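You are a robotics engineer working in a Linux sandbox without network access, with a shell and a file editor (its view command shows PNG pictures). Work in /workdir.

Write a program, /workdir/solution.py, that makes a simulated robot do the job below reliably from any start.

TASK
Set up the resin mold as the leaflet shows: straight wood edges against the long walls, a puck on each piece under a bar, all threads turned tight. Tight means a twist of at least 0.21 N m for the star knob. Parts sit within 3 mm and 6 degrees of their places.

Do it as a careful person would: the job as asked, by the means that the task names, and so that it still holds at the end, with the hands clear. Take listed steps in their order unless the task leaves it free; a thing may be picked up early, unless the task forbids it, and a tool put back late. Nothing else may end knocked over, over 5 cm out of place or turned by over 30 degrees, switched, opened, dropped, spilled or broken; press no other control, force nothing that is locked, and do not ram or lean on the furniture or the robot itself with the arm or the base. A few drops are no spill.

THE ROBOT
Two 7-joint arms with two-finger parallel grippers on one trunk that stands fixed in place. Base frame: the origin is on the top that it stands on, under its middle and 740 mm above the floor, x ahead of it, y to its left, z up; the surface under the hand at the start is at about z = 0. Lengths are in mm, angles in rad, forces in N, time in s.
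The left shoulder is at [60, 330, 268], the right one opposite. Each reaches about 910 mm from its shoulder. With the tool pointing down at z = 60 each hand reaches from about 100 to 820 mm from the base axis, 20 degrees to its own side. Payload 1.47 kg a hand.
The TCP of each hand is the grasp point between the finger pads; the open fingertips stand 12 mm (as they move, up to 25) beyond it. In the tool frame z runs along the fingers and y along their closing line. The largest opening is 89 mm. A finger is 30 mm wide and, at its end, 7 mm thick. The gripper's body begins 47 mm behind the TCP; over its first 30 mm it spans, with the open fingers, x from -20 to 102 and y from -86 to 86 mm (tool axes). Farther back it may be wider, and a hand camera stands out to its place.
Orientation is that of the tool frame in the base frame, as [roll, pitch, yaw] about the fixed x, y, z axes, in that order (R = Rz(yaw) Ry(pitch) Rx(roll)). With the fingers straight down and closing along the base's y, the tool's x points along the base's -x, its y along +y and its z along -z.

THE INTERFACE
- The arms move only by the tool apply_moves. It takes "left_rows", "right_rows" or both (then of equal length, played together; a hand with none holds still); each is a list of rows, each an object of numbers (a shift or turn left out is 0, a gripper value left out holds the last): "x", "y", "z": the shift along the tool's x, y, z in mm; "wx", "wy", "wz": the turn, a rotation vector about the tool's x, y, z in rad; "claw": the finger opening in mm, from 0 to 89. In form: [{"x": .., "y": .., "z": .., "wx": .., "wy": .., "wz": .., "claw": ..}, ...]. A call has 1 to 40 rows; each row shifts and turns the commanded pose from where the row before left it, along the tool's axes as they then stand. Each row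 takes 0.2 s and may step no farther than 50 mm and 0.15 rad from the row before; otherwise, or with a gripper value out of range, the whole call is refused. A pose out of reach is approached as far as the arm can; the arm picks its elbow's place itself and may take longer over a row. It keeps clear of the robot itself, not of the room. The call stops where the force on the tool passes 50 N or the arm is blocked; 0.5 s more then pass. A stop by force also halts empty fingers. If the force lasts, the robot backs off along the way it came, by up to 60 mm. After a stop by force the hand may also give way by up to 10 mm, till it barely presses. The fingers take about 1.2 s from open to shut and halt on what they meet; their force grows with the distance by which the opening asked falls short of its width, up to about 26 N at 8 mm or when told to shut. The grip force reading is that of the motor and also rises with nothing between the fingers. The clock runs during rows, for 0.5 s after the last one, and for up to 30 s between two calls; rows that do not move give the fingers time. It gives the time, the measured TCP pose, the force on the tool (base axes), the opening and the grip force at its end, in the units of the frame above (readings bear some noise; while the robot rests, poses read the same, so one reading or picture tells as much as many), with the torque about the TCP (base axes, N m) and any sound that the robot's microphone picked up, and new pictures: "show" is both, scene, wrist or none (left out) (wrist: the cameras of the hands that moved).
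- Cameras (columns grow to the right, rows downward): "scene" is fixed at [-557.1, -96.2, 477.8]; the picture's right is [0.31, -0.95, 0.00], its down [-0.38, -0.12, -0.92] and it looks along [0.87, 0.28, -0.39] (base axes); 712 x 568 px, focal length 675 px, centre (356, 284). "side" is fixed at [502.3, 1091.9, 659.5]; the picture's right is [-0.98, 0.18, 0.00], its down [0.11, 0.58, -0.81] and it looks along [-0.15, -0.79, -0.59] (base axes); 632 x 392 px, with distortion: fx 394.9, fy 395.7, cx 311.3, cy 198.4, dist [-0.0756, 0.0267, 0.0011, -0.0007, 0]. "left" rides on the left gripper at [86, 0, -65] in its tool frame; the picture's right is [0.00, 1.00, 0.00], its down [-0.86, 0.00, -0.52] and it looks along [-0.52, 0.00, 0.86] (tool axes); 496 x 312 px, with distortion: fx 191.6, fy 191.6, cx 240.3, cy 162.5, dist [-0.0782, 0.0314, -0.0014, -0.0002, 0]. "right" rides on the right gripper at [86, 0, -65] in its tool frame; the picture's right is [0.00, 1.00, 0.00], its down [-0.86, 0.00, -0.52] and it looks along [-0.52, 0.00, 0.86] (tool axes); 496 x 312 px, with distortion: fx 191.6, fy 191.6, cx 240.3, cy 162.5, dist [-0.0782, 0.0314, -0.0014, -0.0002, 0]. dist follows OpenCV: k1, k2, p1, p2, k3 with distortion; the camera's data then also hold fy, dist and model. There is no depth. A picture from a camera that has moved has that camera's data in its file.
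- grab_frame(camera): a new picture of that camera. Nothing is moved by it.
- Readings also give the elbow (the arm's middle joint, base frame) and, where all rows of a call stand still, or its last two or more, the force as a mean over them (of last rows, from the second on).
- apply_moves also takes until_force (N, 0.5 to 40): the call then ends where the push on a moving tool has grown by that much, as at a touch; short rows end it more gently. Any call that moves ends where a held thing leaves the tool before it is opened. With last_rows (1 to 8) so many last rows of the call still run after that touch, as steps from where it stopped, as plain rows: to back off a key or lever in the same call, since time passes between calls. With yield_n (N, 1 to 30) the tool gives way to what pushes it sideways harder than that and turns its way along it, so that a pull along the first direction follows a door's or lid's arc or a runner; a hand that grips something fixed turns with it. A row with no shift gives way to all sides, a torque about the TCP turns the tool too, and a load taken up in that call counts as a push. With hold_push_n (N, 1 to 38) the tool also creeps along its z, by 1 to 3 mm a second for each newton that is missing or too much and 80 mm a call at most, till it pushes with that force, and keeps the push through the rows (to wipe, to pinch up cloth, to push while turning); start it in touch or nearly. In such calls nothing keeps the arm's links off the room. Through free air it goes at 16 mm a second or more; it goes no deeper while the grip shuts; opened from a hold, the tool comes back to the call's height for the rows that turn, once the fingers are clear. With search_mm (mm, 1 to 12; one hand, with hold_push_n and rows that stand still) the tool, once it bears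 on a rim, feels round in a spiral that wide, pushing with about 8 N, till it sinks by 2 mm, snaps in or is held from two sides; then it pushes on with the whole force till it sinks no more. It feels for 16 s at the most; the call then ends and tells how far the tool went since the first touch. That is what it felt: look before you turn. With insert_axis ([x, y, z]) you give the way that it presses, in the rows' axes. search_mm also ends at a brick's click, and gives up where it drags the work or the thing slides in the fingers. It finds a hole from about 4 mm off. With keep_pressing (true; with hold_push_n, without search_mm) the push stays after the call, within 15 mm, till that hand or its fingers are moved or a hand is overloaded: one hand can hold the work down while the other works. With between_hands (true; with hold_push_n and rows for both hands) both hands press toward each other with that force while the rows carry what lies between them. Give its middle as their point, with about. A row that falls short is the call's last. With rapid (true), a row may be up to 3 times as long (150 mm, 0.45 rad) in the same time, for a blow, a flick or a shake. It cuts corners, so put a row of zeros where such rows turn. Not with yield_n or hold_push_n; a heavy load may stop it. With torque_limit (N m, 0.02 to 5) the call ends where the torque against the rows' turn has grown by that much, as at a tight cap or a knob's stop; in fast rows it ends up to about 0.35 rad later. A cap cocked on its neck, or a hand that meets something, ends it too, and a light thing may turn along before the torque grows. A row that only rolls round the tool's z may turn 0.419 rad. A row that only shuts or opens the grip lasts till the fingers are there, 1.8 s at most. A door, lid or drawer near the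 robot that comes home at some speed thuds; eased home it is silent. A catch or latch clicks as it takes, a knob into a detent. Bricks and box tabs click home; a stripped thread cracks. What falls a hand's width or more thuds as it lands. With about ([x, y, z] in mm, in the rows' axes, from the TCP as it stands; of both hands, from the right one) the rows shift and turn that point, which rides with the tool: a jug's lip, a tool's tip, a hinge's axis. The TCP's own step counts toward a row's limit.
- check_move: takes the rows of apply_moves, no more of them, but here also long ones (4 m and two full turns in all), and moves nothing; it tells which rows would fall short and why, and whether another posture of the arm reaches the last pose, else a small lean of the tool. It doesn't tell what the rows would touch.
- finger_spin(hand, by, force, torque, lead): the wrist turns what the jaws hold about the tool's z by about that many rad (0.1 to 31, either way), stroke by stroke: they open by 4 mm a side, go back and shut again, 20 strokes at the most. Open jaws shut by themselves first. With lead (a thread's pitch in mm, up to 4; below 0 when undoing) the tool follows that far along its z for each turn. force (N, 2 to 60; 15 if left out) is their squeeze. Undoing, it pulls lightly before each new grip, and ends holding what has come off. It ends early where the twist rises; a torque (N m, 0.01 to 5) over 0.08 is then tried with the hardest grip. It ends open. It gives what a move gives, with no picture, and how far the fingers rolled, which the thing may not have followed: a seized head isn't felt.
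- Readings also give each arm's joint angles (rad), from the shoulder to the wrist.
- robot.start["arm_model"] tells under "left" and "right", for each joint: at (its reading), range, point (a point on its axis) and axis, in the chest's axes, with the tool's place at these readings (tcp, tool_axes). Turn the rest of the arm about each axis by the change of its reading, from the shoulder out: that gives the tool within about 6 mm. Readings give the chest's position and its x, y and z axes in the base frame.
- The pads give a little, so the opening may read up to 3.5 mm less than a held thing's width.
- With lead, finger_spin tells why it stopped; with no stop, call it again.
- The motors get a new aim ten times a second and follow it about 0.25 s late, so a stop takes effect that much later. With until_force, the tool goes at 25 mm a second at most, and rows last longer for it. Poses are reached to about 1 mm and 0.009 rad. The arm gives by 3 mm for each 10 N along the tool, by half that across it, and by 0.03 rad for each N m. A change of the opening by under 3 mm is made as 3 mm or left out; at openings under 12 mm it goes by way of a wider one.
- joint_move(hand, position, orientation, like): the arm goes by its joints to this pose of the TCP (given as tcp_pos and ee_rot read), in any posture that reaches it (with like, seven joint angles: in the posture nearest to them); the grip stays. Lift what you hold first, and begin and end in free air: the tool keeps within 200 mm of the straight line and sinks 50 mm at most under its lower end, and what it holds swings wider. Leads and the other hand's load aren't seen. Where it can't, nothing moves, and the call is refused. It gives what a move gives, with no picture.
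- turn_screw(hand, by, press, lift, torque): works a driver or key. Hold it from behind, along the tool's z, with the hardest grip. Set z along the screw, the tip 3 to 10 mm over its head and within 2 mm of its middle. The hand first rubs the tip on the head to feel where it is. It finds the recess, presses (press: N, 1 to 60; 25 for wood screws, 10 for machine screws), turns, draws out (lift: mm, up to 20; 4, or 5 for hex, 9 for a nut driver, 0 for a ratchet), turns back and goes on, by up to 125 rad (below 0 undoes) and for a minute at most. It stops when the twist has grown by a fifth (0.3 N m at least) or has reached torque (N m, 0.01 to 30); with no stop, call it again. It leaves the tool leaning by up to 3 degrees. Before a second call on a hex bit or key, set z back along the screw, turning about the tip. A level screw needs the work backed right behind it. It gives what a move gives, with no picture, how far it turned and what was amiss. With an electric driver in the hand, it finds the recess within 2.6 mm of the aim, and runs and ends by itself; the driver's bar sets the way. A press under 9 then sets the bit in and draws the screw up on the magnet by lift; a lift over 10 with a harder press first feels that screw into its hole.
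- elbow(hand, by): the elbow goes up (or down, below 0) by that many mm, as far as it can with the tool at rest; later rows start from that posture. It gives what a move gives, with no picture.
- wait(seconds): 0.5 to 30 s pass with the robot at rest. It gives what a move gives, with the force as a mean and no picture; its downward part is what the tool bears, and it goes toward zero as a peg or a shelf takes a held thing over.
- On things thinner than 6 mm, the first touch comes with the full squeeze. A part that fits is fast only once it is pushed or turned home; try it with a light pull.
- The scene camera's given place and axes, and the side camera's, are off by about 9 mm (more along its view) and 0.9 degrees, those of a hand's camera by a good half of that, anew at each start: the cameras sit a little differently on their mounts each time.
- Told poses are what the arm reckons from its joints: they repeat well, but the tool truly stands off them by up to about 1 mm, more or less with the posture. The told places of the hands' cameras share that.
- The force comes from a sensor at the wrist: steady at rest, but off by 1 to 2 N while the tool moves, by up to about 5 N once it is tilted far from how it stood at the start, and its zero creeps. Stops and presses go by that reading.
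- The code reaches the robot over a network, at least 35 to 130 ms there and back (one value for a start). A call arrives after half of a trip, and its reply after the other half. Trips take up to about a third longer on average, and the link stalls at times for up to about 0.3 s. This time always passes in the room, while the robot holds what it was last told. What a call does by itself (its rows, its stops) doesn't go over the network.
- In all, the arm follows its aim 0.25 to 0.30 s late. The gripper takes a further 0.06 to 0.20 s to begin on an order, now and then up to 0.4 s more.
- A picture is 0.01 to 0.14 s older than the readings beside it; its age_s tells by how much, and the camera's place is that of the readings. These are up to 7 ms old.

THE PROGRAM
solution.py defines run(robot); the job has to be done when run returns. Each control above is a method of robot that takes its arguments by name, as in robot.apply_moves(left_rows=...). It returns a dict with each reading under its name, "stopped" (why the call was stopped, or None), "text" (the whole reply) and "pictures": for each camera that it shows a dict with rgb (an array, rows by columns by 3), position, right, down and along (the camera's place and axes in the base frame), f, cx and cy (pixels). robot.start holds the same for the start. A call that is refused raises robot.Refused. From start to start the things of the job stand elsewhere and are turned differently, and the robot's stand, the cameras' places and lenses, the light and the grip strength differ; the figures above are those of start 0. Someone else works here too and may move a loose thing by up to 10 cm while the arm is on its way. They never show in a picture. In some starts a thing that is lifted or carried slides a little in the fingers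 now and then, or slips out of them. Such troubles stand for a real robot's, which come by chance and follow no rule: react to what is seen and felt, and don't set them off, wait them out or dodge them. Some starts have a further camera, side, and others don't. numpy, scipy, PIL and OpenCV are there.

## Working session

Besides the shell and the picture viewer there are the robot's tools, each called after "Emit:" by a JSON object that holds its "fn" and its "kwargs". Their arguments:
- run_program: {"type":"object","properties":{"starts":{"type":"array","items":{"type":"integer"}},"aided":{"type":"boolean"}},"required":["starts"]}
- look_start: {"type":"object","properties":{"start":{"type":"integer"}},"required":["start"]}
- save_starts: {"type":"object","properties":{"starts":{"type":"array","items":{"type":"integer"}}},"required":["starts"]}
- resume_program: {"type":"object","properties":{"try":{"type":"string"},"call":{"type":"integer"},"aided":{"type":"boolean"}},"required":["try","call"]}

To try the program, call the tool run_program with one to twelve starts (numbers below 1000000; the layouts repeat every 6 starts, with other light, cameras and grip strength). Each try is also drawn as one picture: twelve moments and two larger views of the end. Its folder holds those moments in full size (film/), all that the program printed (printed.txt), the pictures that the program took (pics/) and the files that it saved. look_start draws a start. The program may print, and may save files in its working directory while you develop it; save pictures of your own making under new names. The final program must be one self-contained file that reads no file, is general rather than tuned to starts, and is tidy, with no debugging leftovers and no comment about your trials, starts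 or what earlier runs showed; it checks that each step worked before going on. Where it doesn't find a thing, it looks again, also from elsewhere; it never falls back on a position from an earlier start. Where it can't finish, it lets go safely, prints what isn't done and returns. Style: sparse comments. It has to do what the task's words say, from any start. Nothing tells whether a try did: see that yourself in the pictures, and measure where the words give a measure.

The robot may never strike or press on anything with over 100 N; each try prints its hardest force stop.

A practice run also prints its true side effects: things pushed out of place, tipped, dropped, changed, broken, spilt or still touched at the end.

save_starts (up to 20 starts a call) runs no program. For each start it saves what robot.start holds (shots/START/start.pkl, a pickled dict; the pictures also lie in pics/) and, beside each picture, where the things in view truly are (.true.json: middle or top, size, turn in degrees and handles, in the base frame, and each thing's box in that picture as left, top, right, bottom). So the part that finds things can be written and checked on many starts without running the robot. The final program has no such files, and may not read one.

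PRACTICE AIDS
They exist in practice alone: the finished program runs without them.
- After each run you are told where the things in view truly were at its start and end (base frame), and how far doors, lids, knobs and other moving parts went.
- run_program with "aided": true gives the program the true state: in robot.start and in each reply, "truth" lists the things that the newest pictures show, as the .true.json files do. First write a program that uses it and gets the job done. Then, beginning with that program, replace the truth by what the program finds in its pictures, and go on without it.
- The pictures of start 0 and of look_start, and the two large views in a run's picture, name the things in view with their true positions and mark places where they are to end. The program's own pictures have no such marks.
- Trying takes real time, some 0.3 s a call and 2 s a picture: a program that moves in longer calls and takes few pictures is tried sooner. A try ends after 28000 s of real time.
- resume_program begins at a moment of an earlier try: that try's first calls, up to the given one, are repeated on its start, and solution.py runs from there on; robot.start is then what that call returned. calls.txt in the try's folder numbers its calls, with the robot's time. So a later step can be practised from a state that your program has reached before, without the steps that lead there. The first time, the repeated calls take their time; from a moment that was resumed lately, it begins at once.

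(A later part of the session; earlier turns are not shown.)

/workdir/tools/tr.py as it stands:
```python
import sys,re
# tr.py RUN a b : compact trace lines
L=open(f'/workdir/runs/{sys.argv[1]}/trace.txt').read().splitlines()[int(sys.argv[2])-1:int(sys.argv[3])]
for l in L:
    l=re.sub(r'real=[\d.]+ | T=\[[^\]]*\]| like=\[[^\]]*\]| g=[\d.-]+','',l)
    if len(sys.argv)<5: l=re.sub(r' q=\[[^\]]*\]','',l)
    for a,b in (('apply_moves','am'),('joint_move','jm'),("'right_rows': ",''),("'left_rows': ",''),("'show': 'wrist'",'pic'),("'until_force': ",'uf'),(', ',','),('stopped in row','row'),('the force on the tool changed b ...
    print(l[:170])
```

```bash
cd /workdir; ls runs/029_start3; grep -l leant runs/029*/trace.txt; for s in 0 1 2 3 4 5; do echo == $s; grep -E "LETTING|trouble|found|spot|push|misfit" runs/029_start$s/log.txt | cut -c1-230; done
```

```text
calls.txt
film
film.png
log.txt
pics
pics.pkl
printed.txt
solution.py
state113.pkl
state120.pkl
state142.pkl
state164.pkl
state185.pkl
state202.pkl
state226.pkl
state247.pkl
state272.pkl
state291.pkl
state311.pkl
state331.pkl
state351.pkl
state362.pkl
state475.pkl
state494.pkl
state505.pkl
state52.pkl
state525.pkl
state536.pkl
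state556.pkl
state567.pkl
state587.pkl
state608.pkl
state629.pkl
state651.pkl
state67.pkl
state671.pkl
state696.pkl
state716.pkl
state755.pkl
state794.pkl
state831.pkl
state94.pkl
trace.txt
runs/029_start2/trace.txt
== 0
c58 p23 LETTING GO long wall [504 542.2 146.1] [-0 -0.48 0.88]
c60 p23 trouble the long wall slipped out
c72 p28 found long wall [467.2 544.8 10] [0 1 0] -1.75 [1.27 0.01 0.03]
c72 p28 long wall left [448 548] -> [460 630] spot 0.70 2.20 1.80 [-1.04 0.8 0.4 1.64 0.21 1.37 -2.52] [-0.58 -0.02 -0.16 2.5 1.54 0.5 1.03] [0 1 0] [1 0 0] [-0.71 -0.71 0] [6.85 19.35 20]
c147 p46 trouble the long wall did not go in
c163 p50 long wall left [449 547] -> [450 593] spot 0.70 2.20 2.00 [-1.04 0.79 0.39 1.64 0.22 1.37 -2.52] [-0.21 0.6 -0.13 1.58 -0.49 1.53 -0.7] [0 1 0] [1 0 0] [-0.71 -0.71 0] [6.85 19.35 20]
c180 p54 long wall left [467 629] -> [370 520] spot 1.30 1.70 3.80 [-0.44 -0.05 -0.16 2.52 -1.76 0.32 -1.05] [-2.26 -0.54 1.58 2.88 2.11 1.04 -2.46] [-1 -0 -0] [0 0 1] [0.71 0 -0.71] [-14.64 0 35.07]
c346 p91 push plan 4.21 right [137.6 281.4] [-66.55 -71.94] [1.36 0.36 0.02 1.91 0.44 0.73 1.81]
c368 p95 found walnut piece [-104.6 292.5 76.21] [-0.22 0.88 -0.41] -2.57 [0.33 0 0.01]
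c370 p96 found walnut piece [66.38 224.1 12] [0 0 1] -2.54 [1.18 0.02 0.02]
c370 p96 walnut piece right [66 224] -> [70 130] spot 2.20 2.90 2.00 [0.93 0.63 0.82 2.04 -1.16 0.82 -1.24] [1.28 0.47 0.13 1.99 0.26 0.93 0.69] [0 0 1] [0 0 1] [-0.34 0 -0.94] [28.1 -0.27 38.35]
c433 p109 trouble the maple piece is not where it was
c448 p114 found maple piece [105 78.17 12] [0 0 1] -2.40 [1.2 0.01 0.03]
c480 p121 maple piece right [89 -43] -> [160 70] spot 3.40 1.50 2.20 [1.09 0.11 0.19 2.52 0.22 0.83 0.38] [1.04 0.41 0.13 2.07 0.19 0.95 0.51] [0 0 1] [0 0 1] [0.34 -0 -0.94] [-42.1 -0.17 38.33]
c567 p139 LETTING GO puck [300.5 -211.1 142.3] [0.35 0 0.94]
c569 p139 trouble the puck slipped out
c575 p140 trouble the left arm finds no free way
c697 p172 trouble a puck was not found
c718 p177 found puck [276.4 -291.3 8] [0 0 1] -2.02 [0.96 0.02 0.13]
c721 p177 trouble the left arm finds no free way
== 1
c99 p31 LETTING GO cross wall [546.2 298.2 148.1] [-0.01 -0.57 0.82]
c101 p31 trouble the cross wall slipped out
c113 p36 found cross wall [440.3 364.5 6] [0 -1 0] -2.37 [1.24 0.02 0.04]
c113 p36 cross wall left [426 379] -> [383 390] spot 2.00 2.40 1.60 [-1 0.8 0.8 1.89 -0.14 1.35 -2.47] [0.19 0.3 0 2.25 -0.6 1.24 -0.46] [0 1 0] [1 0 0] [-0.71 -0.71 0] [6.85 23.35 20]
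c130 p40 cross wall left [384 391] -> [370 400] spot 0.30 1.80 4.00 [-0.29 0.5 -0.03 1.91 0.16 1.51 0.13] [0.86 0.98 -1.12 2.01 0.56 1.55 2.45] [1 0 0] [0 0 1] [-0.71 0 -0.71] [7.49 0 29.99]
c286 p75 LETTING GO maple piece [215.1 -25.89 146.7] [-0 0.59 0.81]
c288 p75 trouble the maple piece slipped out
c302 p80 found maple piece [243.4 32.44 19.56] [-0.14 0.02 -0.99] 3.13 [1.16 0.01 0.11]
c302 p80 maple piece right [242 32] -> [170 34] spot 0.50 2.40 1.60 [0.44 0.47 0.43 2.12 0.35 1.04 -2.52] [0.67 0.2 0.23 2.48 1 0.91 0.61] [-0 -0 -1] [-1 -0 -0] [0.71 0 0.71] [-6.79 -0.12 -5.3]
c319 p84 maple piece right [173 33] -> [160 40] spot 1.20 4.20 4.40 [0.28 1.03 1.48 2.25 -1.3 1.69 -0.21] [2.05 0.65 -1.14 2.72 1.98 1.53 -2.78] [-1 -0 -0] [0 0 1] [0.87 0 -0.5] [-8.32 -0.12 26.79]
c476 p117 puck left [133 -280] -> [190 40] spot 6.50 3.10 1.50 [1.32 0.58 0.09 1.95 0.48 0.39 2.01] [1.18 0.19 0.05 2.43 -0.16 0.86 -0.21] [0 0 1] [0 0 1] [-0.34 0 -0.94] [21.38 0 30.28]
== 2
c103 p31 trouble the cross wall slipped out
c116 p36 found cross wall [553.6 380.3 20] [0 0 1] -2.39 [1.04 0.02 0.05]
c188 p53 LETTING GO walnut piece [126.5 197.5 142.3] [-0.02 -0.34 0.94]
c190 p53 trouble the walnut piece slipped out
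c202 p58 found walnut piece [108 207.4 20.5] [0 1 0] -1.98 [1.03 0.01 0.04]
c202 p58 walnut piece right [119 203] -> [130 172] spot 1.10 3.50 3.60 [0.55 0.67 0.95 2.21 -1.76 0.57 -1.46] [2.58 0.84 -0.84 2 -0.52 0.91 2.24] [0 1 0] [1 0 0] [-0.5 -0.87 0] [5.32 10.34 12]
c232 p60 trouble the right arm cannot go on: it found no way there; nothing moved
c243 p60 trouble the right arm cannot go on: it found no way there; nothing moved
c247 p60 trouble the right arm cannot go on: it found no way there; nothing moved
c266 p64 walnut piece right [115 198] -> [130 172] spot 1.10 3.90 4.30 [1.52 0.43 -0.12 2.21 -1.53 0.08 -1.36] [-0.37 -1.05 2.09 2.03 -0.18 0.83 2] [0 1 0] [1 0 0] [-0.5 -0.87 0] [5.32 10.34 12]
c283 p66 trouble the right arm cannot go on: it found no way there; nothing moved
c284 p66 trouble the right arm was stopped: stopped (right hand): the arm was blocked; the commanded pose is now the measured one
c300 p70 walnut piece left [112 195] -> [118 160] spot 2.20 3.30 4.50 [2.4 -0.43 -0.93 2.95 -0.61 1.08 0.07] [0.29 0.79 1.11 2.29 -0.57 1.72 -2.71] [0 1 0] [1 0 0] [-0.5 -0.87 0] [10.32 17.88 12]
c324 p74 walnut piece left [118 153] -> [220 430] spot 1.70 2.10 1.70 [1.21 -0.03 -0.58 2.71 0.45 1.17 -2.84] [-0.75 0.22 0.21 2.51 -0.05 1.21 0.03] [1 0 0] [0 0 1] [-0.71 0 -0.71] [13.88 -0.26 34.32]
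c418 p94 trouble the maple piece slipped out
c432 p99 found maple piece [182.7 59.72 12] [0 0 1] -2.48 [1.23 0.02 0.03]
c462 p106 maple piece left [82 -69] -> [160 70] spot 5.00 2.70 1.60 [0.89 0.55 0.85 2.09 -0.67 1.11 -0.14] [1.18 0.12 0.13 2.49 -0.13 0.88 -0.15] [0 0 1] [0 0 1] [-0.34 0 -0.94] [42.33 -4.27 38.96]
c650 p149 LETTING GO star knob [318.7 398 142.8] [-0.39 0 0.92]
c652 p149 trouble the star knob slipped out
c664 p154 found star knob [239.2 410.6 10] [0 0 -1] 2.62 [1.06 0.08 0.04]
c664 p154 star knob left [239 411] -> [229 65] spot 3.30 2.80 1.60 [-1.83 0.86 1.02 2.33 -0.31 1.41 -2.45] [0.85 0.26 0.03 2.34 0.2 1.04 0.22] [-0 -0 -1] [1 0 0] [-0.87 0 0.5] [16.13 0 -7.18]
c686 p158 star knob right [230 69] -> [220 70] spot 2.10 1.70 5.10 [1.32 0.39 0.11 2.17 -0.68 0.92 -0.67] [1.03 0.83 -0.23 2.69 -0.69 -1.44 -0.11] [1 0 0] [0 0 1] [-0.87 0 -0.5] [16.13 0 27.18]
== 3
c61 p21 trouble the long wall slipped out
c75 p26 found long wall [131.3 40.59 10] [0 1 0] 2.38 [1.13 0 0.02]
c75 p26 long wall right [145 55] -> [90 -140] spot 4.50 3.60 6.40 [0.7 0.13 0.07 2.66 1.2 0.85 -2.67] [2.76 -0.4 -1.12 2.29 -0.19 1.83 0.28] [0 1 0] [1 0 0] [-0.71 -0.71 0] [90.72 24.35 20]
c94 p30 long wall right [50 -139] -> [280 130] spot 1.10 1.70 1.90 [1.12 -0.16 -0.43 2.73 0.55 1.47 0.4] [1.46 0.55 -0.16 1.94 -0.55 0.89 2.24] [-1 -0 -0] [0 0 1] [0.5 0 -0.87] [-5.35 0 30.89]
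c114 p34 trouble the right arm finds no free way
c195 p53 trouble the cross wall slipped out
c208 p58 found cross wall [269.9 3.8 20] [0 0 1] -0.78 [0.64 0.01 0.04]
c218 p60 LETTING GO cross wall [252.1 -12.95 147.7] [-0 0.56 0.83]
c220 p60 trouble the cross wall slipped out
c232 p65 found cross wall [244.7 -51.26 6] [0 -1 0] 2.28 [1.36 0.02 0.05]
c232 p65 cross wall right [230 -64] -> [260 -37] spot 2.00 2.00 1.80 [1.64 0.35 -0.28 2.36 -0.59 1.06 2.67] [0.87 0.55 -0.03 1.83 0.24 1.52 0.21] [0 1 0] [1 0 0] [-0.71 -0.71 0] [6.85 23.35 20]
c241 p67 trouble the cross wall slipped out
c253 p72 found cross wall [249.9 -46.46 6] [0 -1 0] -0.70 [1.28 0.02 0.05]
c253 p72 cross wall right [237 -62] -> [237 -60] spot 2.00 1.90 1.70 [1.06 0.32 0.32 2.4 -0.88 1.12 2.77] [0.97 0.48 0.09 1.94 -0.03 1.51 0.03] [0 1 0] [1 0 0] [-0.71 -0.71 0] [6.85 23.35 20]
c272 p76 cross wall right [203 -38] -> [220 -50] spot 1.30 1.70 1.60 [0.41 0.09 0.18 2.52 0.78 1.09 -2.6] [0.79 0.49 0.08 2.06 0.22 1.35 0.22] [1 0 0] [0 0 1] [-0.71 0 -0.71] [14.56 0 34.99]
c460 p115 trouble the walnut piece did not go in
c663 p162 LETTING GO clamp bar [658.1 -336.1 144.8] [-0.01 0.53 0.85]
c665 p162 trouble the clamp bar slipped out
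c677 p167 found clamp bar [637.9 -351.2 5] [0 0 1] -1.22 [1.12 0.18 0.04]
== 4
c201 p55 LETTING GO walnut piece [420.2 265.2 114.5] [0 0 1]
c203 p55 trouble the walnut piece slipped out
c215 p60 found walnut piece [409.3 241.1 46.1] [-0.32 -0.27 0.91] -2.95 [1.41 0 0.07]
c276 p74 maple piece right [101 -30] -> [130 70] spot 2.20 1.80 1.70 [1.03 0.13 0.27 2.49 0.17 0.84 0.36] [1.45 0.43 -0.02 2.03 -0.04 1.03 -0.11] [0 0 1] [0 0 1] [0.34 -0 -0.94] [-28.1 -0.15 38.32]
c342 p87 LETTING GO puck [77.72 -146.1 140.3] [0 -0 1]
c344 p87 trouble the puck slipped out
c359 p92 found puck [90.65 -107.3 8] [0 0 1] -3.02 [0.96 0.02 0.16]
c539 p129 LETTING GO star knob [306.7 219 114.8] [0 -0 1]
c541 p129 trouble the star knob slipped out
c553 p134 found star knob [354 169.1 12.57] [0.75 0 0.66] -0.30 [0.89 0 0.03]
c620 p144 trouble no hand can bring a star knob to its place
c633 p149 found star knob [324.8 207.9 57.82] [0.76 -0 0.65] 2.93 [1.09 0 0.11]
c633 p149 star knob left [317 209] -> [220 40] spot 8.10 3.30 2.40 [0.47 -0.03 0.11 2.56 -0.32 0.94 0.97] [1.88 0.4 -0.52 2.29 -0.33 1.1 2.63] [0 0 1] [0 0 1] [0.68 0 -0.73] [-1.51 -0 34.07]
== 5
c75 p27 LETTING GO long wall [565.3 430.2 148.2] [-0 -0.57 0.82]
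c77 p27 trouble the long wall slipped out
c89 p32 found long wall [543 455.9 10] [0 1 0] 0.70 [1.24 0.01 0.04]
c89 p32 long wall left [556 441] -> [443 480] spot 0.70 2.90 1.60 [1.79 -0.76 -1.98 2.46 -2.22 0.96 2.18] [0.02 0.29 -0.03 2.05 -0.68 1.32 -0.7] [0 1 0] [1 0 0] [-0.71 -0.71 0] [6.85 19.35 20]
c107 p36 long wall left [478 501] -> [370 430] spot 1.30 2.50 2.90 [-1.55 -0.4 1.1 2.94 -0.49 -0.47 -2.41] [-0.7 -0.02 0.01 2.86 1.61 0.73 -2.7] [-1 -0 -0] [0 0 1] [0.71 0 -0.71] [-14.64 0 35.07]
c210 p59 LETTING GO cross wall [325.2 96.08 115.2] [-0 0 1]
c212 p59 trouble the cross wall slipped out
c225 p64 found cross wall [324.9 90.71 56.22] [0.37 0.16 0.92] -0.88 [0.92 0 0.08]
c432 p109 LETTING GO puck [409.6 245.9 115.2] [0 0 1]
c434 p109 trouble the puck slipped out
c446 p114 found puck [424 250.1 47.19] [0.5 0 0.87] -2.94 [1.25 0 0.11]
c446 p114 puck left [420 249] -> [190 40] spot 4.10 1.90 2.00 [0.11 0.32 0.03 2.11 0.17 1.21 0.76] [1.2 -0.01 -0.08 2.76 -0 0.39 -2.54] [0 0 1] [0 0 1] [0 0 -1] [-12.94 0 28.13]
c452 p116 trouble the puck is not where it was
c465 p121 found puck [423 250.2 46.84] [0.3 -0 0.95] 1.94 [1.39 0 0.06]
c465 p121 puck left [422 252] -> [190 40] spot 3.30 1.80 1.70 [0.81 0.1 -0.33 2.46 -0.58 0.85 1.78] [1.01 0.04 0.01 2.65 0.38 0.63 -2.46] [0 0 1] [0 0 1] [0.26 0 -0.97] [-13.52 0 31.16]
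```

View /workdir/runs/029_start3/film.png

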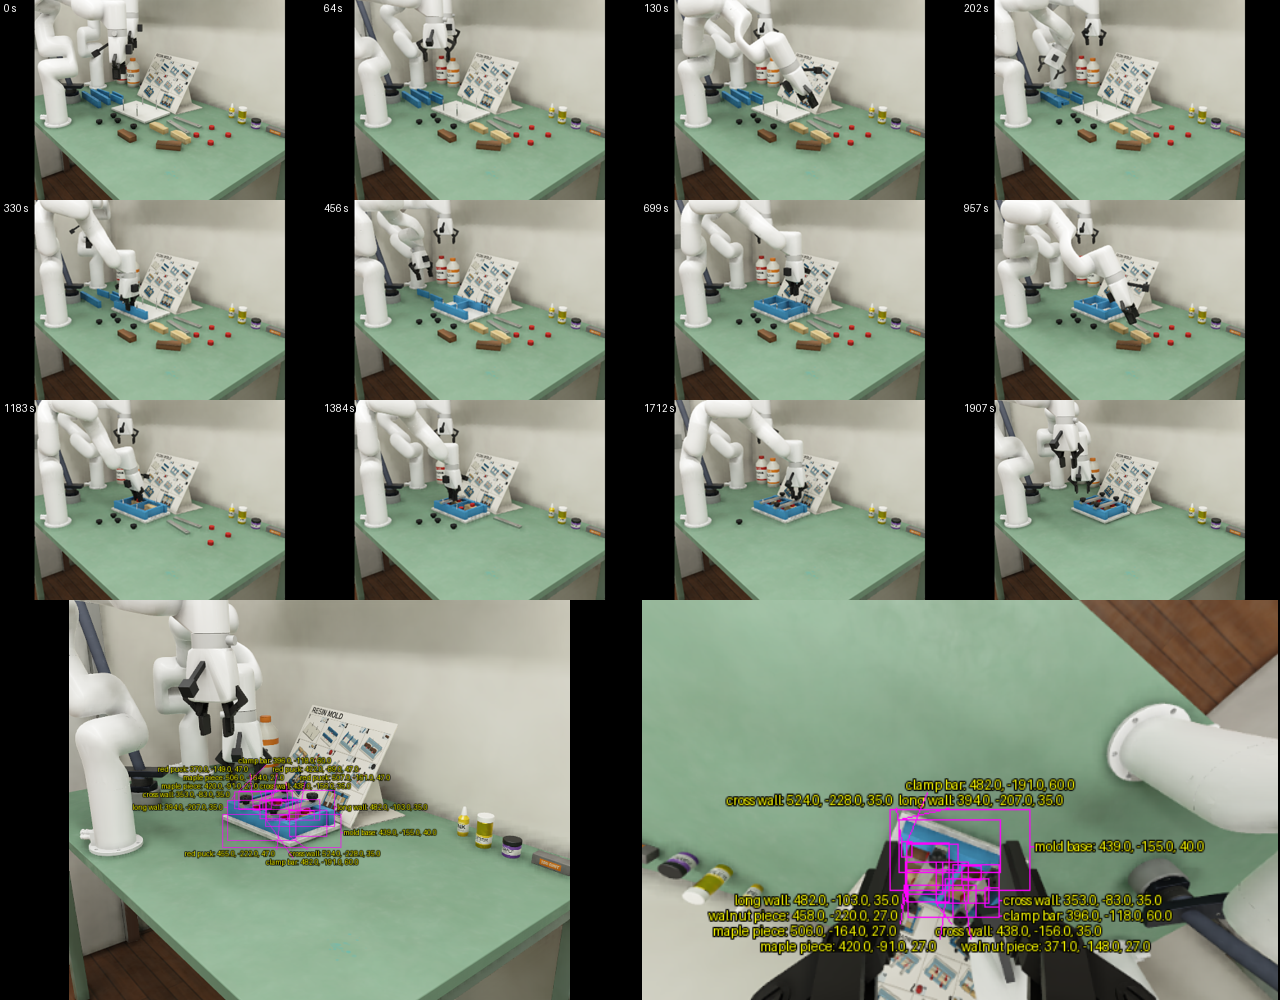

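```bash
cd /workdir; grep -n leant runs/029_start2/trace.txt | cut -c1-700; python tools/tr.py 029_start2 203 300 q | cut -c1-200
```

```text
284:284 t=539.7 joint_move right {} real=3.4 p=[31.5, -130.7, 308.9] F=[0.5, 0.4, -0.8] T=[-0.04, 0.07, 0.01] w=24.0 g=23.9 q=[1.5, -1.13, 0.08, 2.62, 0.13, 1.52, -0.75] like=[1.53, -0.71, -0.16, 2.73, 0.01, 1.69, -1.81] STOP stopped (right hand): the arm was blocked; the commanded pose is now the measured one TEXT the right forearm leant on something, up to 50 N | hardest press of base, trunk or arm so far: 49 N | stops so far: 1 | stopped (right hand): the arm was blocked; the commanded pose is now the measured one
203 t=421.2 jm right {} p=[105.5,203.1,135.9] F=[0.5,0.2,-0.5] w=88.9 q=[0.29,0.42,1.24,2.27,-1.3,0.53,-1.8]
204 t=422.0 am right {1,pic} p=[105.7,203.0,135.8] F=[0.5,0.3,-0.5] w=88.9 q=[0.29,0.41,1.24,2.27,-1.3,0.53,-1.8]
205 t=423.8 am right {2} p=[105.7,203.0,135.8] F=[0.6,0.2,-0.5] w=40.0 q=[0.29,0.41,1.24,2.27,-1.3,0.53,-1.8]
206 t=423.8 check_move right {6} real=0.1
207 t=425.3 am right {4} p=[104.0,201.9,67.4] F=[0.1,0.3,-0.2] w=40.0 q=[0.47,0.58,1.03,2.24,-1.61,0.55,-1.57]
208 t=426.1 am right {1,pic} p=[104.3,201.8,67.7] F=[0.3,0.5,-0.2] w=40.0 q=[0.47,0.58,1.03,2.24,-1.61,0.55,-1.57]
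209 t=428.7 am right {10,uf6} p=[105.1,203.4,30.6] F=[0.3,0.1,-1.0] w=40.0 q=[0.55,0.68,0.95,2.21,-1.77,0.58,-1.45]
210 t=430.2 am right {2} p=[105.1,203.4,30.4] F=[0.4,0.4,-0.5] w=24.0 q=[0.55,0.68,0.95,2.21,-1.77,0.58,-1.45]
211 t=432.4 am right {7} p=[104.2,203.2,137.7] F=[0.6,0.7,-1.0] w=24.0 q=[0.28,0.41,1.25,2.27,-1.29,0.53,-1.8]
212 t=440.2 jm right {} p=[238.3,4.4,280.0] F=[0.5,0.5,-1.1] w=24.0 q=[1.09,-0.42,0.17,2.35,-0.35,1.14,-0.32]
213 t=441.9 jm right {} p=[40.7,-197.2,268.0] F=[0.2,0.4,-0.8] w=24.0 q=[1.24,-1.17,0.09,2.7,0.23,1.79,0.08]
214 t=443.4 jm right {} p=[-106.5,-133.7,338.6] F=[1.1,0.6,-0.9] w=24.0 q=[1.78,-0.98,0.69,2.44,-0.11,1.46,-0.45]
215 REFUSED jm {'hand': 'right','position': [-170.99866592510156,69.27375331536399,294.01970748996143],'like': [2.333251808655169,-0.10400963851805362,-0.0659949698219904
216 t=445.0 jm right {} p=[-150.6,-47.4,356.2] F=[0.7,0.2,-0.9] w=24.0 q=[2.01,-0.55,0.35,2.22,-0.23,1.34,0.2]
217 REFUSED jm {'hand': 'right','position': [-170.99866592510156,69.27375331536399,294.01970748996143],'like': [2.333251808655169,-0.10400963851805362,-0.0659949698219904
218 t=446.2 jm right {} p=[-163.3,10.5,334.5] F=[0.1,0.2,-0.8] w=24.0 q=[2.1,-0.33,0.2,2.12,-0.29,1.27,0.53]
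219 REFUSED jm {'hand': 'right','position': [-170.99866592510156,69.27375331536399,294.01970748996143],'like': [2.333251808655169,-0.10400963851805362,-0.0659949698219904
220 t=446.2 check_move right {4} real=0.1
221 t=448.6 am right {3} p=[-171.4,69.8,294.9] F=[0.2,0.3,-1.4] w=24.0 q=[0.81,-0.49,1.24,2.03,0.13,1.16,0.48]
222 t=450.2 jm right {} p=[-214.2,2.7,382.5] F=[0.3,0.7,-1.0] w=24.0 q=[1.49,-0.14,0.94,1.73,-0.34,1.6,1.16]
223 REFUSED jm {'hand': 'right','position': [119.65867424750576,160.00000000000006,159.32142016806586],'like': [2.7030313641005628,0.6115108463756076,-0.983448239760336,2
224 REFUSED jm {'hand': 'right','position': [-74.28722771269753,123.58209460903963,192.98649075276245],'like': [2.0975156820502816,0.2367554231878038,-0.02422411988016798
225 REFUSED jm {'hand': 'right','position': [-151.1179168073693,80.92590696636368,298.5873874445408],'like': [1.7947578410251408,0.04937771159390189,0.455387940059916,1.8
226 t=450.2 check_move right {7} real=0.2
227 t=453.1 am right {6} p=[-152.5,80.8,299.9] F=[-0.2,0.4,-1.2] w=24.0 q=[0.44,-0.56,1.49,1.82,0.15,1.4,0.96]
228 REFUSED jm {'hand': 'right','position': [-74.28722771269753,123.58209460903963,192.98649075276245],'like': [2.0975156820502816,0.2367554231878038,-0.02422411988016798
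229 t=453.1 check_move right {7} real=0.1
230 t=455.1 am right {6} p=[-74.2,123.8,193.5] F=[0.6,0.6,-0.8] w=24.0 q=[0.08,-0.81,1.7,1.89,0.28,1.27,1.06]
231 REFUSED jm {'hand': 'right','position': [119.65867424750576,160.00000000000006,159.32142016806586],'like': [2.7030313641005628,0.6115108463756076,-0.983448239760336,2
232 REFUSED jm {'hand': 'right','position': [5.57930647300342,144.80039965061303,306.25379785160357],'like': [1.3915156820502814,-0.09924457681219623,0.35827588011983197,
233 REFUSED jm {'hand': 'right','position': [-115.00625889321391,20.003810023667043,392.3836148284228],'like': [1.2977579614681938,-0.4719630566195274,0.6182330022247342,
234 REFUSED jm {'hand': 'right','position': [-125.16785922778774,67.05030661727062,345.3561168306446],'like': [0.6888789807340969,-0.6409815283097637,1.1591165011123672,1
235 REFUSED jm {'hand': 'right','position': [-109.65308059681216,99.58989031365444,280.8360771410994],'like': [0.38443949036704844,-0.7254907641548819,1.4295582505561835,
236 t=455.1 check_move right {5} real=0.1
237 t=463.9 am right {4} p=[-109.7,99.7,281.4] F=[0.7,0.6,-1.0] w=24.0 q=[0.35,-0.85,1.39,1.89,0.37,1.36,0.57]
238 REFUSED jm {'hand': 'right','position': [-125.16785922778774,67.05030661727062,345.3561168306446],'like': [0.6888789807340969,-0.6409815283097637,1.1591165011123672,1
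239 t=463.9 check_move right {4} real=0.1
240 t=465.6 am right {4} p=[-125.5,67.2,345.9] F=[0.2,0.6,-0.9] w=24.0 q=[0.54,-0.86,1.15,1.9,0.43,1.44,0.08]
241 REFUSED jm {'hand': 'right','position': [-115.00625889321391,20.003810023667043,392.3836148284228],'like': [1.2977579614681938,-0.4719630566195274,0.6182330022247342,
242 REFUSED jm {'hand': 'right','position': [-126.5804593741828,29.9873972192687,398.41209194627527],'like': [0.9168789807340969,-0.6679815283097637,0.8841165011123671,1.
243 t=465.6 check_move right {4} TEXT right hand would fall short: row 2,3,4 (row 2: the arm would meet the robot's body; short by 14.0 mm and 0.105 rad; no clear posture
244 REFUSED jm {'hand': 'right','position': [-56.79124506527979,-98.36394946923205,377.367262632397],'like': [1.340388440635278,-0.969872766009854,0.43702823301268895,2.2
245 REFUSED jm {'hand': 'right','position': [-95.07590691082399,-22.035004157102406,382.5845790155118],'like': [0.938194220317639,-0.916936383004927,0.7935141165063444,2.
246 REFUSED jm {'hand': 'right','position': [-111.88430409538651,21.87724219285994,368.7442450381218],'like': [0.7370971101588195,-0.8904681915024635,0.9717570582531722,2
247 t=465.6 check_move right {3} TEXT right hand would fall short: row 2,3 (row 2: the arm would meet the robot's body; short by 17.0 mm and 0.105 rad; no clear posture r
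248 t=476.0 jm right {} p=[-56.6,-98.4,377.2] F=[0.4,0.9,-0.5] w=24.0 q=[1.35,-0.97,0.43,2.3,0.26,1.59,-1.16]
249 t=477.4 jm right {} p=[68.7,-108.0,450.1] F=[-0.4,0.2,-1.2] w=24.0 q=[1.41,-1.11,-0.01,2.3,0.12,1.53,-0.61]
250 t=478.8 jm right {} p=[136.6,-104.4,307.6] F=[0.0,0.2,-0.9] w=24.0 q=[1.25,-0.91,0.07,2.53,-0.05,1.46,-0.26]
251 t=482.5 jm right {} p=[105.7,202.9,136.5] F=[0.9,0.2,-0.9] w=24.0 q=[0.27,0.43,1.26,2.27,-1.31,0.54,-1.8]
252 t=483.3 am right {1,pic} p=[105.8,202.6,136.1] F=[0.9,0.2,-0.9] w=24.0 q=[0.27,0.43,1.26,2.27,-1.31,0.54,-1.79]
253 t=483.3 check_move right {6} real=0.1
254 t=488.7 am right {24,uf6} p=[103.6,200.9,38.1] F=[-0.1,0.0,-1.3] w=24.0 q=[0.52,0.68,0.99,2.18,-1.48,0.6,-1.71] STOP row 24 (right hand): force; the commanded pose no
255 t=490.6 am right {12,uf5} p=[104.0,201.7,36.7] F=[0.2,0.6,-1.0] w=24.0 q=[0.53,0.69,0.98,2.18,-1.48,0.6,-1.71] STOP row 6 (right hand): force; the commanded pose now 
256 t=492.7 am right {11,uf8} p=[103.5,201.4,34.5] F=[0.6,-0.4,0.7] w=24.0 q=[0.53,0.69,0.98,2.18,-1.5,0.6,-1.7] STOP row 8 (right hand): force; the commanded pose now li
257 t=494.1 am right {2} p=[103.6,201.5,34.5] F=[0.4,-0.2,-0.3] w=40.5 q=[0.53,0.69,0.98,2.18,-1.48,0.6,-1.71]
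258 t=495.9 am right {6} p=[104.3,200.9,140.0] F=[0.7,0.4,-0.4] w=40.5 q=[0.27,0.48,1.3,2.21,-1.08,0.66,-2.01]
259 t=496.7 am right {1,pic} p=[103.9,201.3,140.0] F=[0.4,0.4,-0.7] w=40.5 q=[0.27,0.49,1.3,2.21,-1.08,0.66,-2.01]
260 t=497.9 am right {2} p=[103.9,201.2,139.9] F=[0.4,0.4,-0.7] w=45.1 q=[0.27,0.49,1.3,2.21,-1.08,0.66,-2.01]
261 t=499.6 am right {2} p=[103.9,201.2,139.9] F=[0.5,0.4,-0.8] w=88.9 q=[0.27,0.49,1.3,2.21,-1.08,0.66,-2.0]
262 t=502.4 jm right {} p=[371.8,187.3,241.5] F=[0.3,0.3,0.0] w=88.9 q=[0.77,0.18,0.2,1.94,0.41,0.65,-0.89]
263 t=503.2 am right {1,pic} p=[371.0,187.1,241.1] F=[0.5,0.4,-0.6] w=88.9 q=[0.77,0.18,0.21,1.94,0.41,0.65,-0.89]
264 t=504.6 jm left {} p=[-213.6,495.1,324.7] F=[-0.6,0.2,-0.2] w=17.2 q=[-2.55,-0.55,-0.04,2.26,-0.02,1.42,-0.12]
265 t=506.8 jm right {} p=[120.7,173.9,192.4] F=[0.3,0.0,-0.5] w=88.9 q=[1.2,-0.03,0.17,2.32,0.64,0.56,-1.22]
266 t=508.3 am right {1,pic} p=[119.7,173.1,191.3] F=[0.4,0.1,-0.1] w=88.9 q=[1.2,-0.03,0.17,2.32,0.64,0.56,-1.22]
267 t=515.3 jm right {} p=[101.8,197.8,135.6] F=[0.7,0.3,-0.3] w=88.9 q=[1.24,0.13,0.22,2.35,-0.84,0.24,-2.06]
268 t=516.1 am right {1,pic} p=[102.0,197.8,135.9] F=[0.6,0.3,-0.3] w=88.9 q=[1.24,0.13,0.22,2.35,-0.84,0.24,-2.06]
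269 t=517.7 am right {2} p=[102.0,197.8,135.8] F=[0.6,0.2,-0.2] w=39.6 q=[1.24,0.13,0.22,2.35,-0.84,0.24,-2.06]
270 t=517.7 check_move right {6} real=0.1
271 t=519.2 am right {4} p=[102.1,198.2,67.8] F=[0.4,0.2,-0.6] w=39.6 q=[1.41,0.31,0.01,2.28,-1.28,0.14,-1.64]
272 t=520.0 am right {1,pic} p=[102.2,198.0,67.6] F=[0.5,0.4,-0.7] w=39.6 q=[1.41,0.31,0.01,2.28,-1.28,0.14,-1.64]
273 t=522.6 am right {10,uf6} p=[102.0,199.7,31.5] F=[0.4,-0.3,-0.4] w=39.6 q=[1.46,0.43,-0.06,2.2,-1.54,0.11,-1.37]
274 t=524.3 am right {2} p=[101.9,199.5,31.4] F=[0.4,-0.5,-0.5] w=24.0 q=[1.46,0.43,-0.06,2.2,-1.54,0.1,-1.37]
275 t=526.5 am right {7} p=[102.4,198.6,136.5] F=[0.1,0.2,-1.0] w=24.0 q=[1.27,0.13,0.2,2.35,-0.82,0.24,-2.08]
276 t=531.3 jm right {} p=[225.5,151.9,186.1] F=[0.1,-0.1,-0.9] w=24.0 q=[1.18,-0.03,0.12,2.36,-0.7,0.46,-1.59]
277 t=534.5 jm right {} p=[93.3,-104.5,295.5] F=[0.5,0.5,-1.1] w=24.0 q=[1.37,-0.93,0.06,2.57,0.01,1.47,0.36]
278 t=535.6 jm right {} p=[5.6,-173.8,355.5] F=[0.3,0.3,-1.0] w=24.0 q=[1.66,-1.03,0.28,2.4,-0.02,1.81,0.12]
279 REFUSED jm {'hand': 'right','position': [-131.7481292603232,19.810904907469933,438.2653763141048],'like': [1.4091257380272637,-0.6812268074100962,0.6227651918033839,2
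280 REFUSED jm {'hand': 'right','position': [-52.70121033293046,-71.64750164118374,397.3811699983271],'like': [1.5325628690136317,-0.8546134037050481,0.45338259590169194,
281 t=536.7 jm right {} p=[-21.0,-122.0,377.3] F=[0.4,0.1,-0.9] w=24.0 q=[1.56,-0.95,0.38,2.32,-0.01,1.66,-0.01]
282 REFUSED jm {'hand': 'right','position': [-52.70121033293046,-71.64750164118374,397.3811699983271],'like': [1.5325628690136317,-0.8546134037050481,0.45338259590169194,
283 t=536.7 check_move right {4} TEXT right hand would fall short: row 2,3,4 (row 2: the arm would meet the robot's body; short by 10.0 mm and 0.035 rad; no clear posture
284 t=539.7 jm right {} p=[31.5,-130.7,308.9] F=[0.5,0.4,-0.8] w=24.0 q=[1.5,-1.13,0.08,2.62,0.13,1.52,-0.75] STOP stopped (right hand): the arm was blocked; the commande
285 t=542.1 jm right {} p=[116.5,-13.2,333.8] F=[0.4,0.1,-1.1] w=24.0 q=[1.39,-0.73,0.03,2.42,-0.04,1.23,-2.16]
286 t=544.2 jm right {} p=[102.6,197.6,135.4] F=[0.5,0.0,-0.7] w=24.0 q=[1.38,0.12,0.09,2.35,-0.79,0.23,-2.1]
287 t=545.0 am right {1,pic} p=[102.7,197.6,135.9] F=[0.5,0.0,-0.7] w=24.0 q=[1.38,0.12,0.09,2.35,-0.79,0.23,-2.1]
288 t=545.0 check_move right {6} real=0.1
289 t=550.3 am right {23,uf6} p=[100.4,199.1,36.4] F=[0.2,-0.9,3.1] w=24.0 q=[1.35,0.4,0.07,2.25,-1.05,0.15,-1.86]
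290 t=552.5 am right {11,uf5} p=[100.0,199.5,31.7] F=[0.1,-0.2,0.4] w=24.0 q=[1.36,0.41,0.07,2.24,-1.07,0.15,-1.84] STOP row 8 (right hand): force; the commanded pose now
291 t=554.0 am right {6,uf8} p=[101.1,199.4,32.0] F=[0.3,0.3,-0.5] w=24.0 q=[1.34,0.41,0.08,2.24,-1.04,0.15,-1.87] STOP row 5 (right hand): force; the commanded pose now 
292 t=555.4 am right {2} p=[100.3,198.7,32.0] F=[0.1,0.3,-0.9] w=40.5 q=[1.34,0.41,0.08,2.25,-1.04,0.15,-1.87]
293 t=557.2 am right {6} p=[100.2,198.5,136.8] F=[-0.3,0.6,-0.7] w=40.5 q=[1.11,0.14,0.39,2.3,-0.55,0.36,-2.33]
294 t=558.0 am right {1,pic} p=[100.6,199.0,136.8] F=[0.2,0.4,-1.0] w=40.5 q=[1.11,0.15,0.39,2.3,-0.55,0.36,-2.32]
295 t=559.2 am right {2} p=[100.6,199.0,136.7] F=[0.1,0.4,-1.0] w=45.1 q=[1.11,0.15,0.39,2.3,-0.55,0.36,-2.32]
296 t=560.8 am right {2} p=[100.6,199.0,136.7] F=[0.1,0.5,-0.9] w=88.9 q=[1.11,0.15,0.39,2.3,-0.55,0.36,-2.32]
297 t=563.5 jm right {} p=[370.8,187.4,240.7] F=[0.6,0.1,-0.9] w=88.9 q=[1.01,0.18,-0.06,1.93,0.48,0.67,-0.94]
298 t=564.2 am right {1,pic} p=[370.4,187.3,241.2] F=[0.6,0.1,-0.7] w=88.9 q=[1.01,0.18,-0.06,1.93,0.48,0.66,-0.94]
299 t=565.7 jm right {} p=[115.6,171.4,191.6] F=[0.1,0.0,-0.5] w=88.9 q=[1.17,-0.04,0.22,2.33,0.65,0.56,-1.22]
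300 t=566.5 am right {1,pic} p=[116.7,171.0,191.8] F=[0.6,0.0,-0.5] w=88.9 q=[1.16,-0.04,0.21,2.33,0.65,0.56,-1.22]
```

```bash
cd /workdir; ls runs/029_start3/pics | tail -5; ls runs/029_start3/film; f=$(ls runs/029_start3/film/*.json runs/029_start3/pics/*true* 2>/dev/null | tail -1); echo $f; head -c 600 $f
```

```text
904_left.png
907_left.json
907_left.png
934_left.json
934_left.png
00_0s.png
01_64s.png
02_130s.png
03_202s.png
04_330s.png
05_456s.png
06_699s.png
07_957s.png
08_1183s.png
09_1384s.png
10_1712s.png
11_1907s.png
```

```bash
cd /workdir; sed -n '/^c72 /,/^c100 /p' runs/029_start0/log.txt | cut -c1-200; python tools/tr.py 029_start0 73 100 q | cut -c1-200;  python tools/tr.py 029_start0 145 163 q | cut -c1-200
```

```text
c72 p28 traces long wall [466.9 541.6] 726
c72 p28 rests True [0.92 -0.17 1.25] [1 0 0]
c72 p28 rests False [1.24 0.05 1.25] [-0.09 0.15 0.09]
c72 p28 free 0 1.25 False
c72 p28 found long wall [467.2 544.8 10] [0 1 0] -1.75 [1.27 0.01 0.03]
c72 p28 long wall left [448 548] -> [460 630] spot 0.70 2.20 1.80 [-1.04 0.8 0.4 1.64 0.21 1.37 -2.52] [-0.58 -0.02 -0.16 2.5 1.54 0.5 1.03] [0 1 0] [1 0 0] [-0.71 -0.71 0] [6.85 19.35 20]
c83 p31 held [0.0 -0.0 -0.2|-0 -2 0] 123 [-0.4 0.1 -0.2|-0 -2 5] 121
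c83 p31 off [0.7 -0.6 -0.7|2 -4 1]
c86 p31 left 12.97
c88 p32 held [0.2 0.1 -0.5|-0 -7 -0] 91 [0.7 1.2 -0.1|-0 -12 1] 84
c88 p32 off [0.9 0.5 -0.9|-3 4 3]
c90 p32 left 12.57
c92 p33 held [-0.0 0.2 0.4|0 2 -1] 88 [0.6 1.4 0.4|0 4 -17] 87
c92 p33 off [-0.1 -0.8 0.1|-4 2 2]
c94 p33 left 11.46
c96 p34 held [-0.0 0.2 0.1|0 1 -1] 87 [1.0 1.2 -0.0|0 3 -24] 85
c96 p34 off [-0.5 -0.1 0.5|2 1 -5]
c98 p34 left 12.03
c100 p35 held [-0.0 0.2 0.0|0 1 -1] 87 [1.1 1.0 -0.1|-0 4 -28] 86
73 t=192.0 jm left {} p=[468.4,551.7,134.2] F=[-0.3,-0.2,0.1] w=88.7 q=[-1.07,0.62,0.43,1.61,0.26,1.57,-2.47]
74 t=192.9 am left {1,pic} p=[468.6,551.6,134.2] F=[-0.2,-0.2,0.1] w=88.7 q=[-1.07,0.62,0.43,1.61,0.26,1.57,-2.47]
75 t=194.5 am left {2} p=[468.6,551.6,134.2] F=[-0.3,-0.1,0.1] w=55.7 q=[-1.07,0.62,0.43,1.61,0.26,1.57,-2.47]
76 t=194.5 check_move left {6} real=0.2
77 t=196.1 am left {4} p=[470.0,551.9,65.2] F=[0.0,-0.1,0.5] w=55.7 q=[-1.05,0.73,0.41,1.64,0.23,1.44,-2.51]
78 t=196.9 am left {1,pic} p=[469.8,551.8,65.4] F=[-0.3,0.2,0.3] w=55.7 q=[-1.05,0.73,0.41,1.64,0.23,1.43,-2.51]
79 t=199.6 am left {10,uf6} p=[469.5,551.8,28.9] F=[-0.3,0.0,0.4] w=55.7 q=[-1.04,0.8,0.39,1.64,0.22,1.37,-2.53]
80 t=201.8 am left {2} p=[469.6,552.1,29.1] F=[-0.6,0.0,0.5] w=40.1 q=[-1.04,0.8,0.39,1.64,0.22,1.37,-2.53]
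81 t=203.8 am left {7} p=[470.4,551.2,134.6] F=[-0.1,0.0,-2.0] w=40.1 q=[-1.06,0.62,0.43,1.6,0.26,1.57,-2.47]
82 t=209.7 jm left {} p=[440.4,609.6,300.5] F=[-0.3,0.1,-1.7] w=40.1 q=[-0.7,-0.36,-0.09,2.43,0.88,0.67,1.75]
83 t=210.5 am left {1,pic} p=[440.3,609.9,301.0] F=[0.0,0.2,-1.5] w=40.1 q=[-0.7,-0.36,-0.09,2.43,0.88,0.67,1.75]
84 t=210.5 check_move left {9} real=0.2
85 t=218.2 am left {36,uf6} p=[440.1,611.1,147.9] F=[0.3,0.4,0.3] w=40.5 q=[-0.58,-0.05,-0.17,2.51,1.48,0.5,1.09] STOP row 35 (left hand): force; the commanded pose now l
86 t=219.7 am left {15,uf5} p=[440.8,610.5,147.8] F=[-0.1,0.4,0.8] w=40.5 q=[-0.58,-0.05,-0.16,2.51,1.46,0.49,1.11] STOP row 5 (left hand): force; the commanded pose now 
87 t=220.5 am left {1} p=[440.2,610.4,147.8] F=[-0.2,0.0,2.4] w=40.5 q=[-0.58,-0.05,-0.17,2.51,1.46,0.5,1.11]
88 t=221.4 am left {1,pic} p=[440.0,610.4,147.8] F=[-0.1,0.1,2.8] w=40.5 q=[-0.58,-0.05,-0.17,2.51,1.46,0.5,1.11]
89 t=223.1 am left {5,uf6} p=[440.9,610.0,147.7] F=[-0.3,1.0,1.1] w=40.1 q=[-0.58,-0.05,-0.16,2.51,1.47,0.49,1.1] STOP row 5 (left hand): force; the commanded pose now li
90 t=224.6 am left {16,uf5} p=[441.2,610.1,147.6] F=[0.0,0.2,0.7] w=40.1 q=[-0.58,-0.05,-0.17,2.51,1.47,0.5,1.1] STOP row 5 (left hand): force; the commanded pose now lie
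91 t=225.5 am left {1} p=[441.6,609.4,147.9] F=[-0.5,0.8,1.0] w=40.1 q=[-0.57,-0.05,-0.16,2.51,1.47,0.49,1.1]
92 t=226.3 am left {1,pic} p=[441.6,609.4,147.9] F=[-0.4,0.7,0.5] w=40.1 q=[-0.57,-0.05,-0.16,2.51,1.47,0.49,1.1]
93 t=227.9 am left {6,uf6} p=[441.3,610.6,147.7] F=[-0.1,0.1,0.8] w=40.1 q=[-0.58,-0.05,-0.17,2.51,1.47,0.5,1.11] STOP row 5 (left hand): force; the commanded pose now li
94 t=229.4 am left {14,uf5} p=[441.4,610.8,147.8] F=[0.0,0.0,0.7] w=40.1 q=[-0.58,-0.05,-0.17,2.51,1.47,0.5,1.11] STOP row 4 (left hand): force; the commanded pose now li
95 t=230.2 am left {1} p=[441.2,609.5,148.0] F=[-0.1,0.0,-1.4] w=40.1 q=[-0.58,-0.05,-0.17,2.51,1.46,0.5,1.11]
96 t=231.1 am left {1,pic} p=[441.3,610.1,148.3] F=[-0.3,0.2,-1.5] w=40.1 q=[-0.58,-0.05,-0.17,2.51,1.46,0.5,1.12]
97 t=232.6 am left {6,uf6} p=[440.1,610.3,147.8] F=[-0.1,0.2,0.3] w=40.1 q=[-0.58,-0.05,-0.17,2.51,1.48,0.5,1.1] STOP row 5 (left hand): force; the commanded pose now lie
98 t=234.2 am left {15,uf5} p=[440.3,610.4,147.8] F=[0.1,0.1,0.4] w=40.1 q=[-0.58,-0.05,-0.17,2.51,1.48,0.5,1.1] STOP row 5 (left hand): force; the commanded pose now lie
99 t=235.0 am left {1} p=[440.3,610.5,147.8] F=[0.0,0.1,0.6] w=40.1 q=[-0.58,-0.05,-0.17,2.51,1.48,0.5,1.1]
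100 t=235.9 am left {1,pic} p=[440.3,610.5,147.8] F=[0.0,0.2,0.3] w=40.1 q=[-0.58,-0.05,-0.17,2.51,1.48,0.5,1.1]
145 t=287.6 am left {6,uf6} p=[444.2,609.4,145.2] F=[-0.5,0.1,1.2] w=40.1 q=[-0.57,-0.03,-0.21,2.52,1.7,0.58,0.86] STOP row 4 (left hand): force; the commanded pose now l
146 t=289.2 am left {16,uf5} p=[444.0,609.5,145.1] F=[-0.2,0.1,0.9] w=40.1 q=[-0.58,-0.03,-0.21,2.52,1.7,0.59,0.86] STOP row 5 (left hand): force; the commanded pose now 
147 t=290.0 am left {1} p=[444.0,609.5,145.1] F=[-0.1,0.1,0.8] w=40.1 q=[-0.58,-0.03,-0.21,2.52,1.7,0.59,0.86]
148 REFUSED jm {'hand': 'left','position': [468.422320596529,551.5337912914717,134.35285033304157],'like': [-1.0796122013041698,0.6170141791787773,0.44121877424841466,1.6
149 t=293.3 jm left {} p=[529.7,534.7,148.8] F=[-0.2,0.1,-1.3] w=40.1 q=[-0.81,0.29,0.09,2.07,0.98,1.08,-0.8]
150 t=296.1 jm left {} p=[468.5,551.5,134.6] F=[-0.6,-0.3,-1.5] w=40.1 q=[-1.06,0.61,0.42,1.61,0.27,1.57,-2.48]
151 t=296.9 am left {1,pic} p=[468.6,551.6,134.4] F=[-0.1,-0.2,-1.3] w=40.1 q=[-1.06,0.61,0.42,1.61,0.27,1.57,-2.47]
152 t=296.9 check_move left {6} real=0.2
153 t=302.5 am left {24,uf6} p=[469.6,546.4,32.5] F=[-0.1,0.2,-1.4] w=40.1 q=[-1.01,0.69,0.38,1.77,0.21,1.24,-2.52]
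154 t=304.4 am left {7,uf5} p=[469.9,547.5,28.4] F=[-0.7,-0.2,0.9] w=40.1 q=[-1.0,0.7,0.38,1.76,0.2,1.23,-2.52] STOP row 6 (left hand): force; the commanded pose now lies
155 t=305.9 am left {2} p=[470.2,546.6,28.4] F=[-0.1,-0.1,0.4] w=55.7 q=[-1.0,0.69,0.38,1.76,0.2,1.23,-2.52]
156 t=307.7 am left {6} p=[468.7,546.8,132.9] F=[-0.1,0.0,0.3] w=55.7 q=[-1.04,0.51,0.41,1.73,0.25,1.44,-2.47]
157 t=308.6 am left {1,pic} p=[468.9,546.7,132.9] F=[-0.2,0.1,0.2] w=55.7 q=[-1.04,0.51,0.41,1.73,0.25,1.44,-2.47]
158 t=309.9 am left {2} p=[468.9,546.8,132.8] F=[-0.3,0.1,0.1] w=60.8 q=[-1.04,0.51,0.41,1.73,0.25,1.44,-2.47]
159 t=311.5 am left {2} p=[468.9,546.7,132.7] F=[-0.3,-0.1,0.2] w=88.7 q=[-1.04,0.51,0.41,1.73,0.25,1.44,-2.47]
160 t=313.8 jm left {} p=[402.0,227.1,241.3] F=[-0.1,0.2,0.3] w=88.7 q=[-0.0,-0.22,0.02,2.25,0.44,1.38,-2.23]
161 t=314.8 am left {1,pic} p=[402.8,227.7,241.0] F=[-0.2,0.2,0.3] w=88.7 q=[-0.0,-0.21,0.02,2.25,0.44,1.38,-2.23]
162 t=317.7 jm left {} p=[440.7,561.6,191.0] F=[-0.2,0.2,0.4] w=88.7 q=[-0.83,-0.12,0.09,2.37,0.67,0.85,-1.7]
163 t=319.4 am left {1,pic} p=[440.5,562.3,191.1] F=[-0.3,0.4,0.4] w=88.7 q=[-0.83,-0.12,0.09,2.37,0.67,0.85,-1.7]
```

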